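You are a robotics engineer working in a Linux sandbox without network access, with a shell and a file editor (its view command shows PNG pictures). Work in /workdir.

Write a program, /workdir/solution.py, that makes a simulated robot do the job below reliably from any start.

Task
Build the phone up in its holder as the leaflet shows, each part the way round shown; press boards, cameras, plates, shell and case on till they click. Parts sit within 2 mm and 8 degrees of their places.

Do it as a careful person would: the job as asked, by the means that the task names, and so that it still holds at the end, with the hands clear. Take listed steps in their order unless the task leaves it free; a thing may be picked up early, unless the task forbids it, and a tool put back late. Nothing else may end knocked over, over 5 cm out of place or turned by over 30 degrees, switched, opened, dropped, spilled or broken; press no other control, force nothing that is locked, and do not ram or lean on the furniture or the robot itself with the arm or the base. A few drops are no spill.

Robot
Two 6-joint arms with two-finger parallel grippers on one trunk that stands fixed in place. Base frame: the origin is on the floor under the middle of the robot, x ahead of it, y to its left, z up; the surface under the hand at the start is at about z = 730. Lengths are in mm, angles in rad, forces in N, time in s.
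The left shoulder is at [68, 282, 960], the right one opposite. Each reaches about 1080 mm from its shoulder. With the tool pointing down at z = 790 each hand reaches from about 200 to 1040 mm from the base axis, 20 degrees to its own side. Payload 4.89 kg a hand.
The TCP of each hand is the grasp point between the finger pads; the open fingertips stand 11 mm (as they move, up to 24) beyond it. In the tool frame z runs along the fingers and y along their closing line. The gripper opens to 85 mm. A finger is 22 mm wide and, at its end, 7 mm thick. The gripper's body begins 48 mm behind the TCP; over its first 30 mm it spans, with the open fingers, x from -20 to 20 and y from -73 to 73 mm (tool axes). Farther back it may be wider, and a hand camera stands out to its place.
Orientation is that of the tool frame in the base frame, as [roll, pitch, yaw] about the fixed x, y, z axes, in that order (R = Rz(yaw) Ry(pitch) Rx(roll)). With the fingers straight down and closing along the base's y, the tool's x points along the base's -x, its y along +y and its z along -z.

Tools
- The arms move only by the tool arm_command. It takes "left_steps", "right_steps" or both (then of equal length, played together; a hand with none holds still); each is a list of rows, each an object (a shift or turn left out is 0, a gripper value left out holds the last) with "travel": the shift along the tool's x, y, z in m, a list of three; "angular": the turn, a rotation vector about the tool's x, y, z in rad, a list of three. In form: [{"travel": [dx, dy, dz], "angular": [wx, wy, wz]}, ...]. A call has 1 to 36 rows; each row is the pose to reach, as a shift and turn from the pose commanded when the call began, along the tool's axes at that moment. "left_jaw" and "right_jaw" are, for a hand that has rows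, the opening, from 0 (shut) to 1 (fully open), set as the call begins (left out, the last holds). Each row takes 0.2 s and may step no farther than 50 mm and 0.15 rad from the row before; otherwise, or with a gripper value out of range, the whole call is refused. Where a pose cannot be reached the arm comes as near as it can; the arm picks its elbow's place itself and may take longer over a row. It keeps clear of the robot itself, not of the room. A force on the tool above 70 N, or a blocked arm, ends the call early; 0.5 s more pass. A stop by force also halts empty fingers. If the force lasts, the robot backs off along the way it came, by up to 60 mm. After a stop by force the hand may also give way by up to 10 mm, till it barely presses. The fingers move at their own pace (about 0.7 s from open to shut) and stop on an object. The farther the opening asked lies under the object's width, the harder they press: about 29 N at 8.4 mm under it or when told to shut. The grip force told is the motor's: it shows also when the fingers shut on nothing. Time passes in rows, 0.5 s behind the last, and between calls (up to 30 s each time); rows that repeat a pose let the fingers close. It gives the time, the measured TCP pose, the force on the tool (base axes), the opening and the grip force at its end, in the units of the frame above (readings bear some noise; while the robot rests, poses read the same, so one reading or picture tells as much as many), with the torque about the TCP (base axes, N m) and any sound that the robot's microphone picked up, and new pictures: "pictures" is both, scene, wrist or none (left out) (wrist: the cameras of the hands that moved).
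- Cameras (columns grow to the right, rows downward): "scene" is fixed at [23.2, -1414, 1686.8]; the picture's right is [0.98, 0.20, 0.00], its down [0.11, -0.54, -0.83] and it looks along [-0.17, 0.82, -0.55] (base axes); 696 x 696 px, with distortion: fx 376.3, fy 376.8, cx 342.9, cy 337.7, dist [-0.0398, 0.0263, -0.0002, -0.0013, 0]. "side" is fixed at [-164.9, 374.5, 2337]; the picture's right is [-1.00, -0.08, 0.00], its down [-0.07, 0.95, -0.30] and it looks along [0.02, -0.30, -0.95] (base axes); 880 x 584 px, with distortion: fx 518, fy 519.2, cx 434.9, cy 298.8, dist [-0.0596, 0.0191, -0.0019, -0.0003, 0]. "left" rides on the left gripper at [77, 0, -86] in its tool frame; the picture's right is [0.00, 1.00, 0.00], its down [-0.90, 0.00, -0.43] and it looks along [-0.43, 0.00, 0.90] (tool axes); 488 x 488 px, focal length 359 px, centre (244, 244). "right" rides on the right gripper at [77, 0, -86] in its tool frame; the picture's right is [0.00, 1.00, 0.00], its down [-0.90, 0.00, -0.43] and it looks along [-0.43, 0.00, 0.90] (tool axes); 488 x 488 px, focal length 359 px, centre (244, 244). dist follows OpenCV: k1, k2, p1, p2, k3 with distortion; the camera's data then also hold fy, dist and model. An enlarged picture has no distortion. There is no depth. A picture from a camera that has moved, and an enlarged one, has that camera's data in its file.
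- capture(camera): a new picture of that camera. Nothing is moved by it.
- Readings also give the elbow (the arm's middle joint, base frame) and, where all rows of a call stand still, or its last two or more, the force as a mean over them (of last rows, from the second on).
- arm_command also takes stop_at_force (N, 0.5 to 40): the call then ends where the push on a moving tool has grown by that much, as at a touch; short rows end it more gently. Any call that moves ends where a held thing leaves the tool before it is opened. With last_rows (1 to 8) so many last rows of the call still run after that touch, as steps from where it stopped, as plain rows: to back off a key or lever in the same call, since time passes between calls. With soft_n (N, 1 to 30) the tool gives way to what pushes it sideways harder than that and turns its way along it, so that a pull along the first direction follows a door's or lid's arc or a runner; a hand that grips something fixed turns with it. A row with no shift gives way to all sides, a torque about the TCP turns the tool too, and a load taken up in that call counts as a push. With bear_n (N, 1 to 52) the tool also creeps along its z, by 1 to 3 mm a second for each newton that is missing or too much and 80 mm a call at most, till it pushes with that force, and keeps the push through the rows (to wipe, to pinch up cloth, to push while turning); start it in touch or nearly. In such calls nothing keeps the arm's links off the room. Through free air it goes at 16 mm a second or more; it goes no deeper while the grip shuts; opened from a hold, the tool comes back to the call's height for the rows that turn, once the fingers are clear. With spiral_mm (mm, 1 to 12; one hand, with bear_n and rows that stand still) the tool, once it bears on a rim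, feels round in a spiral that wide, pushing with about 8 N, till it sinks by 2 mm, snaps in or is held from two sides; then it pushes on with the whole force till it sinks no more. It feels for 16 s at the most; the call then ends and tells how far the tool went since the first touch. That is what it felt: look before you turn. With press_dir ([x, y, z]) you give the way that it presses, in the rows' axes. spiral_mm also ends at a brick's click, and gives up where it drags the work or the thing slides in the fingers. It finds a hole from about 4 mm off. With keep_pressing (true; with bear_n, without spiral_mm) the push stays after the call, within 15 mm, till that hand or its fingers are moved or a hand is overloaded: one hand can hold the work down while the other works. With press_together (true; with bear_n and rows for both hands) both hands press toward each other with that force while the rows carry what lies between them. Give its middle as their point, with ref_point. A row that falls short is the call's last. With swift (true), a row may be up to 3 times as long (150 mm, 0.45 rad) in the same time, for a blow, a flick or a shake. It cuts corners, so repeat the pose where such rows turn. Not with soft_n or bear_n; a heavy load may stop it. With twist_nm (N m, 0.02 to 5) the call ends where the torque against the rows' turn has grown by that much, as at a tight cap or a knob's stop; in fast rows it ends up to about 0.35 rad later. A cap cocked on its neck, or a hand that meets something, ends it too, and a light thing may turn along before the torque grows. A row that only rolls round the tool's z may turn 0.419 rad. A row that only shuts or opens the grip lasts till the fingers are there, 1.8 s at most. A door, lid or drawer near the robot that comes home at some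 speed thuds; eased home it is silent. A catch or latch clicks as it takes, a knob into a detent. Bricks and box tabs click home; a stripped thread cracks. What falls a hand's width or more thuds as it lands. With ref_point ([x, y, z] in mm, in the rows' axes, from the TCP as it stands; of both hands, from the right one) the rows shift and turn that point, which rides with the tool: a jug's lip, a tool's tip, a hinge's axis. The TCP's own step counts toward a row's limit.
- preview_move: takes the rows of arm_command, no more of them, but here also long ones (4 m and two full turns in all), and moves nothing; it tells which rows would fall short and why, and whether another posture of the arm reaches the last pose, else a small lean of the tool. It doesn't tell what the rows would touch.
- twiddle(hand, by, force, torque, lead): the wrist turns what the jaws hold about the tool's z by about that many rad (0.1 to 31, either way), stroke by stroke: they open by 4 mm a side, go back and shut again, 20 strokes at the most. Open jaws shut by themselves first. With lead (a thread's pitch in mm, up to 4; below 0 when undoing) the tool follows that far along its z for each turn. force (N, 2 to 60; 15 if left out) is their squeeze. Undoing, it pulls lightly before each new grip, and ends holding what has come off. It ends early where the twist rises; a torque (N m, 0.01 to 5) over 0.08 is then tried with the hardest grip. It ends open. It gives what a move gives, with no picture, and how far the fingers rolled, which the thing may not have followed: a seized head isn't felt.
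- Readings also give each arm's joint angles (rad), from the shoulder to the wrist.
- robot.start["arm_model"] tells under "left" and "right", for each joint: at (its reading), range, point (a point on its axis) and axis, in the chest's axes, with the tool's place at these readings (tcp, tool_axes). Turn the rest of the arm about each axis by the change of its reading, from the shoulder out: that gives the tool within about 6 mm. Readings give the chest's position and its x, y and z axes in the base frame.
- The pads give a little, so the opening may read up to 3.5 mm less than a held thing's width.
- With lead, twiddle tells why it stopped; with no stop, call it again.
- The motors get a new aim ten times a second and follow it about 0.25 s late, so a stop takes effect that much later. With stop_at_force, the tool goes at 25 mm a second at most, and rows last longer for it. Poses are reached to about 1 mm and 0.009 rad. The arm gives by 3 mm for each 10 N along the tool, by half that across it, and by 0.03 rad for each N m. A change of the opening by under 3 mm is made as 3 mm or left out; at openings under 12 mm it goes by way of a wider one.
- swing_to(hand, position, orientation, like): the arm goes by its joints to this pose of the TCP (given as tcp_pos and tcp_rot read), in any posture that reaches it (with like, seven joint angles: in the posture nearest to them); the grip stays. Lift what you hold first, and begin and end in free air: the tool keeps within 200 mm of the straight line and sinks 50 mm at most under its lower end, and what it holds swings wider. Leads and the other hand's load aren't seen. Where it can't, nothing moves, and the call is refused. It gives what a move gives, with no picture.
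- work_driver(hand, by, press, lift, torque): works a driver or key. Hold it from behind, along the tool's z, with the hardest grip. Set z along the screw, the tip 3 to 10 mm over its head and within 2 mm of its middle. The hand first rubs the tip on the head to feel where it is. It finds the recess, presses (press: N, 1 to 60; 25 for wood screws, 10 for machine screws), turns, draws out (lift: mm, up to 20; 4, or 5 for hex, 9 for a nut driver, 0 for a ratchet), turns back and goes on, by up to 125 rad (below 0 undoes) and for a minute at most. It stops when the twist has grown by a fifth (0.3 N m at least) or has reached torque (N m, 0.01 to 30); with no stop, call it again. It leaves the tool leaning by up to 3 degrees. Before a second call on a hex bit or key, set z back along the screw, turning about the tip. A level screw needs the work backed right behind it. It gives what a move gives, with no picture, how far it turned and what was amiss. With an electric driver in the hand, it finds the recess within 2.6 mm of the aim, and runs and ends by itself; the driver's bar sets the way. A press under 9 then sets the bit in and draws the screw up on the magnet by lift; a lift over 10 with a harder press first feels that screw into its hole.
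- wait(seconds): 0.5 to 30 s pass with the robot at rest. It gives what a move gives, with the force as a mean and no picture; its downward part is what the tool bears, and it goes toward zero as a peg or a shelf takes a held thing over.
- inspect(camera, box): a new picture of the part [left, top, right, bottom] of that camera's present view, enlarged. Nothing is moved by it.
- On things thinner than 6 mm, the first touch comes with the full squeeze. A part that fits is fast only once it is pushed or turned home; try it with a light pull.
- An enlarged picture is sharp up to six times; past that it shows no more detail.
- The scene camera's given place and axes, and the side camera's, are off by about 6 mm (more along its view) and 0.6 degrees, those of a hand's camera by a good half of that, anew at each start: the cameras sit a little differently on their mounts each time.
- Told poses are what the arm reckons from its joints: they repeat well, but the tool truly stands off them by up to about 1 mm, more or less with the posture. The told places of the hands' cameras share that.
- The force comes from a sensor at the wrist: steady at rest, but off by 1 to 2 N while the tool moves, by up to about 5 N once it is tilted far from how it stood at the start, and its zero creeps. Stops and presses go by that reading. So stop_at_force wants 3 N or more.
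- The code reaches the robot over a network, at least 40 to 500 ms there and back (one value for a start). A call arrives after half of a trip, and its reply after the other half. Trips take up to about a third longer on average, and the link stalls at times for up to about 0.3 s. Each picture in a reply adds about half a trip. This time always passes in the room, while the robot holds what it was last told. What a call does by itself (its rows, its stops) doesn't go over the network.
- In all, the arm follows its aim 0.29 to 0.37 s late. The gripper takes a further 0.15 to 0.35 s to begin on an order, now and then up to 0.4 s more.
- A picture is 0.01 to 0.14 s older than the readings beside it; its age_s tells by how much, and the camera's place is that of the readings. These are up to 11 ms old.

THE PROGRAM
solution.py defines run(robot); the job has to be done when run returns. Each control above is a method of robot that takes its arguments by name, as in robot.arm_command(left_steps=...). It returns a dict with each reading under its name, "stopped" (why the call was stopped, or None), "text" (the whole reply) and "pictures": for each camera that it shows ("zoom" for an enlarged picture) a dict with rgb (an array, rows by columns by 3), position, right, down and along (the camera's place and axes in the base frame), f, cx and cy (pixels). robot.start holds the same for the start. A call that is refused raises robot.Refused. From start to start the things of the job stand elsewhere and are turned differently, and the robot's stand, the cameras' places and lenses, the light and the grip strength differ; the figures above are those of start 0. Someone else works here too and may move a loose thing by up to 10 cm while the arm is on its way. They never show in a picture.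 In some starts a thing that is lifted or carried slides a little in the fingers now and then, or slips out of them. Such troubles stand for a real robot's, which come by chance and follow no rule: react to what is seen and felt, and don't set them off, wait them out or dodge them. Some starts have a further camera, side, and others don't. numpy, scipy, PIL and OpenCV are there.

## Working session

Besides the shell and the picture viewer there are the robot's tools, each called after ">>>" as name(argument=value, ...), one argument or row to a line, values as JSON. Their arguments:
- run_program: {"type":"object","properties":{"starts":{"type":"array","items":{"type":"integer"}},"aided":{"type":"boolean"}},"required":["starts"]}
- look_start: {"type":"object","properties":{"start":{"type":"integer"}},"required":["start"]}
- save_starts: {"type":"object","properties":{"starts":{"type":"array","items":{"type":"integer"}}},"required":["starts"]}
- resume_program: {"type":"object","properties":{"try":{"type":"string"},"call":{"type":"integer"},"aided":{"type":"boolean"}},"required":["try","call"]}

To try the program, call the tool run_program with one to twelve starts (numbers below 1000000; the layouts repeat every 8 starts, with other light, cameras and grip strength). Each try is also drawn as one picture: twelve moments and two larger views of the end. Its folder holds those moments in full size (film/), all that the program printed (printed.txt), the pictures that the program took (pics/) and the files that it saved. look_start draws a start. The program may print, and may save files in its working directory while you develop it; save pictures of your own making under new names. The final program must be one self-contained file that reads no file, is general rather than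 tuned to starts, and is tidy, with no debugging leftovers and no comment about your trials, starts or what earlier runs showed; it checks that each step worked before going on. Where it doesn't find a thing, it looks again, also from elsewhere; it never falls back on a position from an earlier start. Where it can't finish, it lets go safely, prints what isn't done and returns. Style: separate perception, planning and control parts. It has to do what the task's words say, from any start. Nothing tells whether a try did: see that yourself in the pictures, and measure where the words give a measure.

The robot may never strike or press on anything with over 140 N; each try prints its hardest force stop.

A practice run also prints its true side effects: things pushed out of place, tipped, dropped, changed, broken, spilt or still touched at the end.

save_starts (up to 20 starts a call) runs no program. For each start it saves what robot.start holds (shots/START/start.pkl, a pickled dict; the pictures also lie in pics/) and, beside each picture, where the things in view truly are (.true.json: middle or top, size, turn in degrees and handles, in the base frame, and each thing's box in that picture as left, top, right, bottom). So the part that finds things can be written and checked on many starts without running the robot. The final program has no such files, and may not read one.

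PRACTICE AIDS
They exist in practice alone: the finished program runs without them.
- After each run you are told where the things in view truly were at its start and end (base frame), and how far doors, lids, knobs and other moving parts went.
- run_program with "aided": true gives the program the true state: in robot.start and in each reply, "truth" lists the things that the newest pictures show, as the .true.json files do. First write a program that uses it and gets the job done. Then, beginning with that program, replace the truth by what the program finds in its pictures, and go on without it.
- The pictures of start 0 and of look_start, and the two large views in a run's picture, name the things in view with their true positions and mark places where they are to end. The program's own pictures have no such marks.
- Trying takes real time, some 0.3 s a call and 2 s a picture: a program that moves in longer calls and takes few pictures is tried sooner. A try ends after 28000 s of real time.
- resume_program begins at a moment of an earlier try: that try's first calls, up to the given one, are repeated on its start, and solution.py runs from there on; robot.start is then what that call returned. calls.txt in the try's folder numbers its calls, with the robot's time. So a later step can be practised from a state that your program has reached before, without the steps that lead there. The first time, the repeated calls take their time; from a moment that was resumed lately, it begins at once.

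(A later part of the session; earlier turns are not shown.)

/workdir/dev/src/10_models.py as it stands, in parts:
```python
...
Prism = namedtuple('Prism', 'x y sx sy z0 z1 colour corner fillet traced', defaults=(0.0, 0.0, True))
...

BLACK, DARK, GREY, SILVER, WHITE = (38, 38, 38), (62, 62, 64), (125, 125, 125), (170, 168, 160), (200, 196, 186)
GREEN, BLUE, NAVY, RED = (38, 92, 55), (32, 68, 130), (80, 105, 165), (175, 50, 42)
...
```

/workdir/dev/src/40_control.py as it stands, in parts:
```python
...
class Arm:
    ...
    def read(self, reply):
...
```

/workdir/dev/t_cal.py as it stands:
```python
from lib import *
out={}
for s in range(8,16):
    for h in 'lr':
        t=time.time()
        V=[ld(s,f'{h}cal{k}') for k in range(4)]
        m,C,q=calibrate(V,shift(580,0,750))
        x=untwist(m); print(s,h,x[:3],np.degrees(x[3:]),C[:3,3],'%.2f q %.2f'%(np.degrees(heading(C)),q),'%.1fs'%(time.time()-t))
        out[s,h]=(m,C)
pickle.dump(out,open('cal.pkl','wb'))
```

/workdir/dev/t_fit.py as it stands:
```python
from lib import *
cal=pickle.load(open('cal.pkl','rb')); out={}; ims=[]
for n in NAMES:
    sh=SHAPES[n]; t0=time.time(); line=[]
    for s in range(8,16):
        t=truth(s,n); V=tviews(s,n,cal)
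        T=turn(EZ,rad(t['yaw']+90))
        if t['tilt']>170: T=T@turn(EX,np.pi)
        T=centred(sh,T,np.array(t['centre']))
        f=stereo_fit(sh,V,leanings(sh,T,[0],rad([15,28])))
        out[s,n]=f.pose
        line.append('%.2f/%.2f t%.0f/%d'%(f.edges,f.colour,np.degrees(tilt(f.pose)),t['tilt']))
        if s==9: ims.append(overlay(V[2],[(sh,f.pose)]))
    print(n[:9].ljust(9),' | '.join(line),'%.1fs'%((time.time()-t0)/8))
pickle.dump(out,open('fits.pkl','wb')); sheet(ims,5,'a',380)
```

```bash
cd /workdir/dev
python - <<'E'
s=open('src/10_models.py').read()
a=s.index('BLACK, DARK'); 
s=s[:a]+'''BLACK, DARK, GREY, SILVER, WHITE = (48, 48, 48), (66, 66, 67), (125, 125, 125), (165, 160, 150), (200, 196, 186)
GREEN, BLUE, NAVY, RED = (42, 88, 58), (44, 70, 118), (64, 84, 128), (162, 52, 46)
ORANGE, COPPER, GOLD, YELLOW, PINK = (200, 116, 37), (180, 115, 50), (200, 157, 55), (195, 143, 32), (208, 88, 140)


def mark(x, y, sx, sy, z, colour, corner=0.0):
    return Prism(x, y, sx, sy, z, z, colour, corner)


def disc(x, y, diameter, z0, z1, colour):
    return Prism(x, y, diameter, diameter, z0, z1, colour, diameter / 2)


def block(x, y, sx, sy, z0, z1, colour, inset=0.0):
    """A box whose sides lie in the shade, so that only the outline of its top shows well."""
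    shaded = tuple(0.6 * c for c in colour)
    return [Prism(x, y, sx, sy, z0, z1, shaded, traced=False), mark(x, y, sx - inset, sy - inset, z1, colour)]


LOOKS = {
    'main board': [
        *block(0, 0, 34.2, 26.2, 0, 1.0, GREEN),
        *block(10.04, 4.53, 10.1, 11.1, 1.0, 2.2, BLACK),
        *block(10.29, -7.55, 10.5, 7.05, 1.0, 2.7, ORANGE),
        *block(-6.83, 0, 17.2, 22.9, 1.0, 2.7, SILVER)],
    'large camera': [
        Prism(0, 0, 13.55, 13.55, 0, 5.6, BLACK, fillet=0.4),
        disc(0, 0, 10.86, 5.6, 6.2, DARK)],
    'small camera': [
        Prism(0, 0, 10.1, 10.1, 0, 5.6, GOLD, fillet=0.4),
        disc(0, 0, 7.57, 5.6, 6.0, BLACK)],
    'earpiece': [
        Prism(0, 0, 15.2, 7.2, 0, 5.35, RED, fillet=0.9),
        mark(0, 0, 11.27, 4.04, 5.35, DARK)],
    'vibration motor': [
        Prism(0, 0, 13.5, 7, 0, 5.5, GREY, fillet=0.8),
        mark(0, 0, 12.5, 6, 5.5, WHITE, 0.5)],
    'charging board': [
        *block(0, 0, 22.1, 18.8, 0, 1.0, BLUE),
        *block(0, 6.05, 18.1, 4.04, 1.0, 3.0, BLACK),
        *block(0, -5.36, 8.8, 7.5, 1.0, 4.3, SILVER, 0.8)],
    'loudspeaker': [
        Prism(0, 0, 24.8, 18.8, 0, 5.4, BLACK, fillet=1.0),
        mark(0, 0, 18.1, 12.1, 5.4, SILVER),
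        mark(0, 0, 15.06, 9.03, 5.4, DARK, 1)],
    'battery': [
        *block(0, 0, 50.6, 62.8, 0, 6, SILVER, 1.0),
        mark(0, 24.96, 46, 8, 6, ORANGE)],
    'board shield': block(0, 0, 34.1, 26.1, 0, 1.0, SILVER) + [
        disc(5.515 * i, 5.02 * j, 1.95, 1.0, 1.0, BLACK) for i in (-2, -1, 0, 1, 2) for j in (-1.5, -0.5, 0.5, 1.5)],
    'antenna plate': block(0, 0, 49, 18.8, 0, 1.0, WHITE) + [
        mark(s * x, s * y, sx, sy, 1.0, COPPER) for s in (1, -1)
        for x, y, sx, sy in ((21.1, 0, 1.4, 12), (16.55, -6, 9.1, 1.4), (12, -1.5, 1.4, 9), (8, 3, 8, 1.4))],
    'rear shell': [
        Prism(0, 0, 57.2, 128.4, 0, 5.6, NAVY, 8, 0.8),
        mark(18.48, 47.65, 14.9, 29.84, 5.6, BLACK, 6)],
    'SIM carrier': [
        *block(0, 0, 22.9, 14.3, 0, 1.8, DARK),
        mark(-10.4, 0, 2.1, 14.3, 1.8, SILVER),
        mark(2.04, 0, 12.14, 8.95, 1.8, PINK)],
    'bumper case': [
        Prism(0, 0, 61, 132.2, 0, 10.6, YELLOW, 10, 0.8),
        mark(18.3, 47.1, 16, 30.5, 10.6, BLACK)],
    'chassis': [
        Prism(0, 0, 57.2, 128.4, 3.0, 3.0, GREY, 8, traced=False),
        mark(18.66, 54.29, 2.4, 7.0, 2.9, GOLD),
        mark(18.66, 40.35, 2.2, 6.0, 2.9, GOLD),
        mark(18.66, 29.61, 6.0, 2.0, 2.9, GOLD),
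        mark(0.0, 57.61, 8.0, 2.0, 2.9, GOLD),
        mark(-14.04, 20.07, 10.0, 4.0, 2.9, GOLD),
        mark(12.04, -50.88, 7.0, 3.0, 2.9, GOLD),
        mark(-13.04, -50.88, 12.0, 3.0, 2.9, GOLD),
        mark(0.0, -11.04, 40.0, 50.0, 3.0, BLACK, 2),
        Prism(-7.1, 38.94, 34.8, 26.8, 5.5, 5.5, DARK, traced=False),
        mark(4.0, 38.94, 3.15, 14.15, 5.5, GOLD)],
}


'''
open('src/10_models.py','w').write(s)
E
python t_cal.py; python t_fit.py
```

```text
8 l [-2.37  0.33 -0.81] [ 0.11  0.05 -0.07] [580.46   0.27 749.45] 0.06 q 0.95 0.8s
8 r [ 0.34  2.02 -1.01] [-0.3   0.18 -0.01] [579.55   0.32 750.9 ] 0.16 q 0.97 0.8s
9 l [-1.05  2.07 -3.81] [ 0.27  0.31 -0.05] [579.38  -0.69 748.99] 0.04 q 0.95 0.8s
9 r [1.06 3.52 1.93] [-0.03 -0.04 -0.12] [580.03  -0.21 750.32] 0.09 q 0.96 0.8s
10 l [-2.08  1.31  0.72] [-0.03  0.26 -0.15] [579.03   0.09 749.06] 0.15 q 0.93 0.8s
10 r [-0.91  2.22  4.66] [-0.21  0.04 -0.26] [579.99  -0.32 750.39] 0.10 q 0.92 0.8s
11 l [-1.95 -2.17 -4.92] [-0.05  0.04  0.24] [580.54   0.68 748.69] 0.21 q 0.95 0.8s
11 r [-0.3   1.77  0.78] [-0.02 -0.07 -0.01] [579.77   0.24 750.35] 0.11 q 0.96 0.8s
12 l [-0.74 -0.1  -2.67] [-0.38  0.4   0.07] [578.89   0.14 749.08] 0.22 q 0.94 0.8s
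12 r [ 3.45 -0.15  4.06] [-0.33  0.19 -0.02] [579.49  -0.39 750.18] 0.11 q 0.95 0.8s
13 l [-3.87  3.26  0.42] [-0.22  0.03 -0.04] [579.06  -0.18 749.  ] 0.03 q 0.95 0.8s
13 r [-0.56 -0.01  2.9 ] [-0.27 -0.13 -0.29] [580.3    0.07 750.87] -0.01 q 0.95 0.8s
14 l [ -1.84   1.36 -14.23] [ 0.08  0.35 -0.05] [580.11  -1.25 748.67] -0.06 q 0.96 0.9s
14 r [ 0.59 -0.91  2.8 ] [ 0.07  0.46 -0.05] [580.45   0.21 750.46] -0.09 q 0.96 0.8s
15 l [-0.7   1.94 -4.75] [-0.29  0.38  0.13] [579.56  -0.77 749.33] -0.01 q 0.95 0.8s
15 r [-0.21 -1.8   3.07] [-0.3  -0.    0.03] [580.5   -0.54 750.88] -0.16 q 0.96 0.8s
main boar 0.84/0.82 t0/0 | 0.78/0.81 t24/24 | 0.80/0.87 t17/17 | 0.83/0.74 t0/0 | 0.84/0.81 t1/0 | 0.79/0.81 t20/20 | 0.84/0.81 t1/0 | 0.84/0.82 t1/0 0.5s
large cam 0.75/0.83 t1/0 | 0.70/0.82 t1/0 | 0.76/0.84 t0/0 | 0.72/0.77 t1/0 | 0.76/0.82 t1/0 | 0.74/0.85 t1/0 | 0.70/0.81 t1/0 | 0.70/0.81 t1/0 0.3s
small cam 0.88/0.73 t2/0 | 0.89/0.72 t1/0 | 0.90/0.67 t1/0 | 0.88/0.71 t1/0 | 0.89/0.76 t2/0 | 0.88/0.80 t2/0 | 0.90/0.77 t1/0 | 0.88/0.74 t2/0 0.2s
earpiece  0.96/0.79 t0/0 | 0.96/0.80 t1/0 | 0.97/0.80 t0/0 | 0.95/0.78 t1/0 | 0.94/0.80 t1/0 | 0.92/0.74 t20/20 | 0.94/0.79 t178/180 | 0.95/0.77 t0/0 0.2s
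vibration 0.62/0.85 t1/0 | 0.69/0.85 t1/0 | 0.61/0.89 t2/0 | 0.61/0.76 t4/0 | 0.62/0.87 t3/0 | 0.59/0.88 t2/0 | 0.62/0.85 t2/0 | 0.59/0.82 t3/0 0.2s
charging  0.72/0.76 t22/24 | 0.76/0.78 t23/24 | 0.77/0.75 t0/0 | 0.76/0.64 t0/0 | 0.76/0.75 t0/0 | 0.75/0.78 t1/0 | 0.76/0.76 t0/0 | 0.78/0.74 t0/0 0.4s
loudspeak 0.82/0.93 t1/0 | 0.84/0.87 t1/0 | 0.84/0.90 t0/0 | 0.83/0.84 t1/0 | 0.83/0.92 t1/0 | 0.82/0.93 t1/0 | 0.82/0.92 t0/0 | 0.82/0.92 t1/0 0.5s
battery   0.78/0.87 t1/0 | 0.84/0.84 t1/0 | 0.83/0.87 t1/0 | 0.85/0.80 t1/0 | 0.78/0.87 t0/0 | 0.79/0.88 t1/0 | 0.84/0.84 t1/0 | 0.82/0.84 t1/0 0.5s
board shi 0.87/0.95 t18/18 | 0.86/0.91 t15/14 | 0.89/0.93 t1/0 | 0.90/0.79 t28/28 | 0.86/0.97 t19/18 | 0.86/0.95 t21/20 | 0.91/0.96 t1/0 | 0.88/0.95 t1/0 0.5s
antenna p 0.89/0.90 t1/0 | 0.89/0.92 t1/0 | 0.89/0.91 t1/0 | 0.87/0.86 t10/10 | 0.87/0.89 t18/18 | 0.89/0.90 t1/0 | 0.90/0.89 t1/0 | 0.90/0.89 t1/0 0.4s
rear shel 0.95/0.87 t1/0 | 0.95/0.76 t1/0 | 0.95/0.86 t0/0 | 0.95/0.76 t1/0 | 0.93/0.82 t0/0 | 0.94/0.89 t1/0 | 0.95/0.86 t1/0 | 0.95/0.81 t0/0 0.5s
SIM carri 0.73/0.94 t2/0 | 0.75/0.81 t34/35 | 0.65/0.90 t29/30 | 0.76/0.76 t30/30 | 0.73/0.92 t28/29 | 0.68/0.93 t2/0 | 0.71/0.92 t2/0 | 0.70/0.92 t2/0 0.4s
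bumper ca 0.95/0.85 t1/0 | 0.95/0.83 t1/0 | 0.95/0.76 t1/0 | 0.94/0.83 t1/0 | 0.94/0.85 t1/0 | 0.95/0.84 t1/0 | 0.95/0.85 t1/0 | 0.95/0.85 t1/0 0.5s
```

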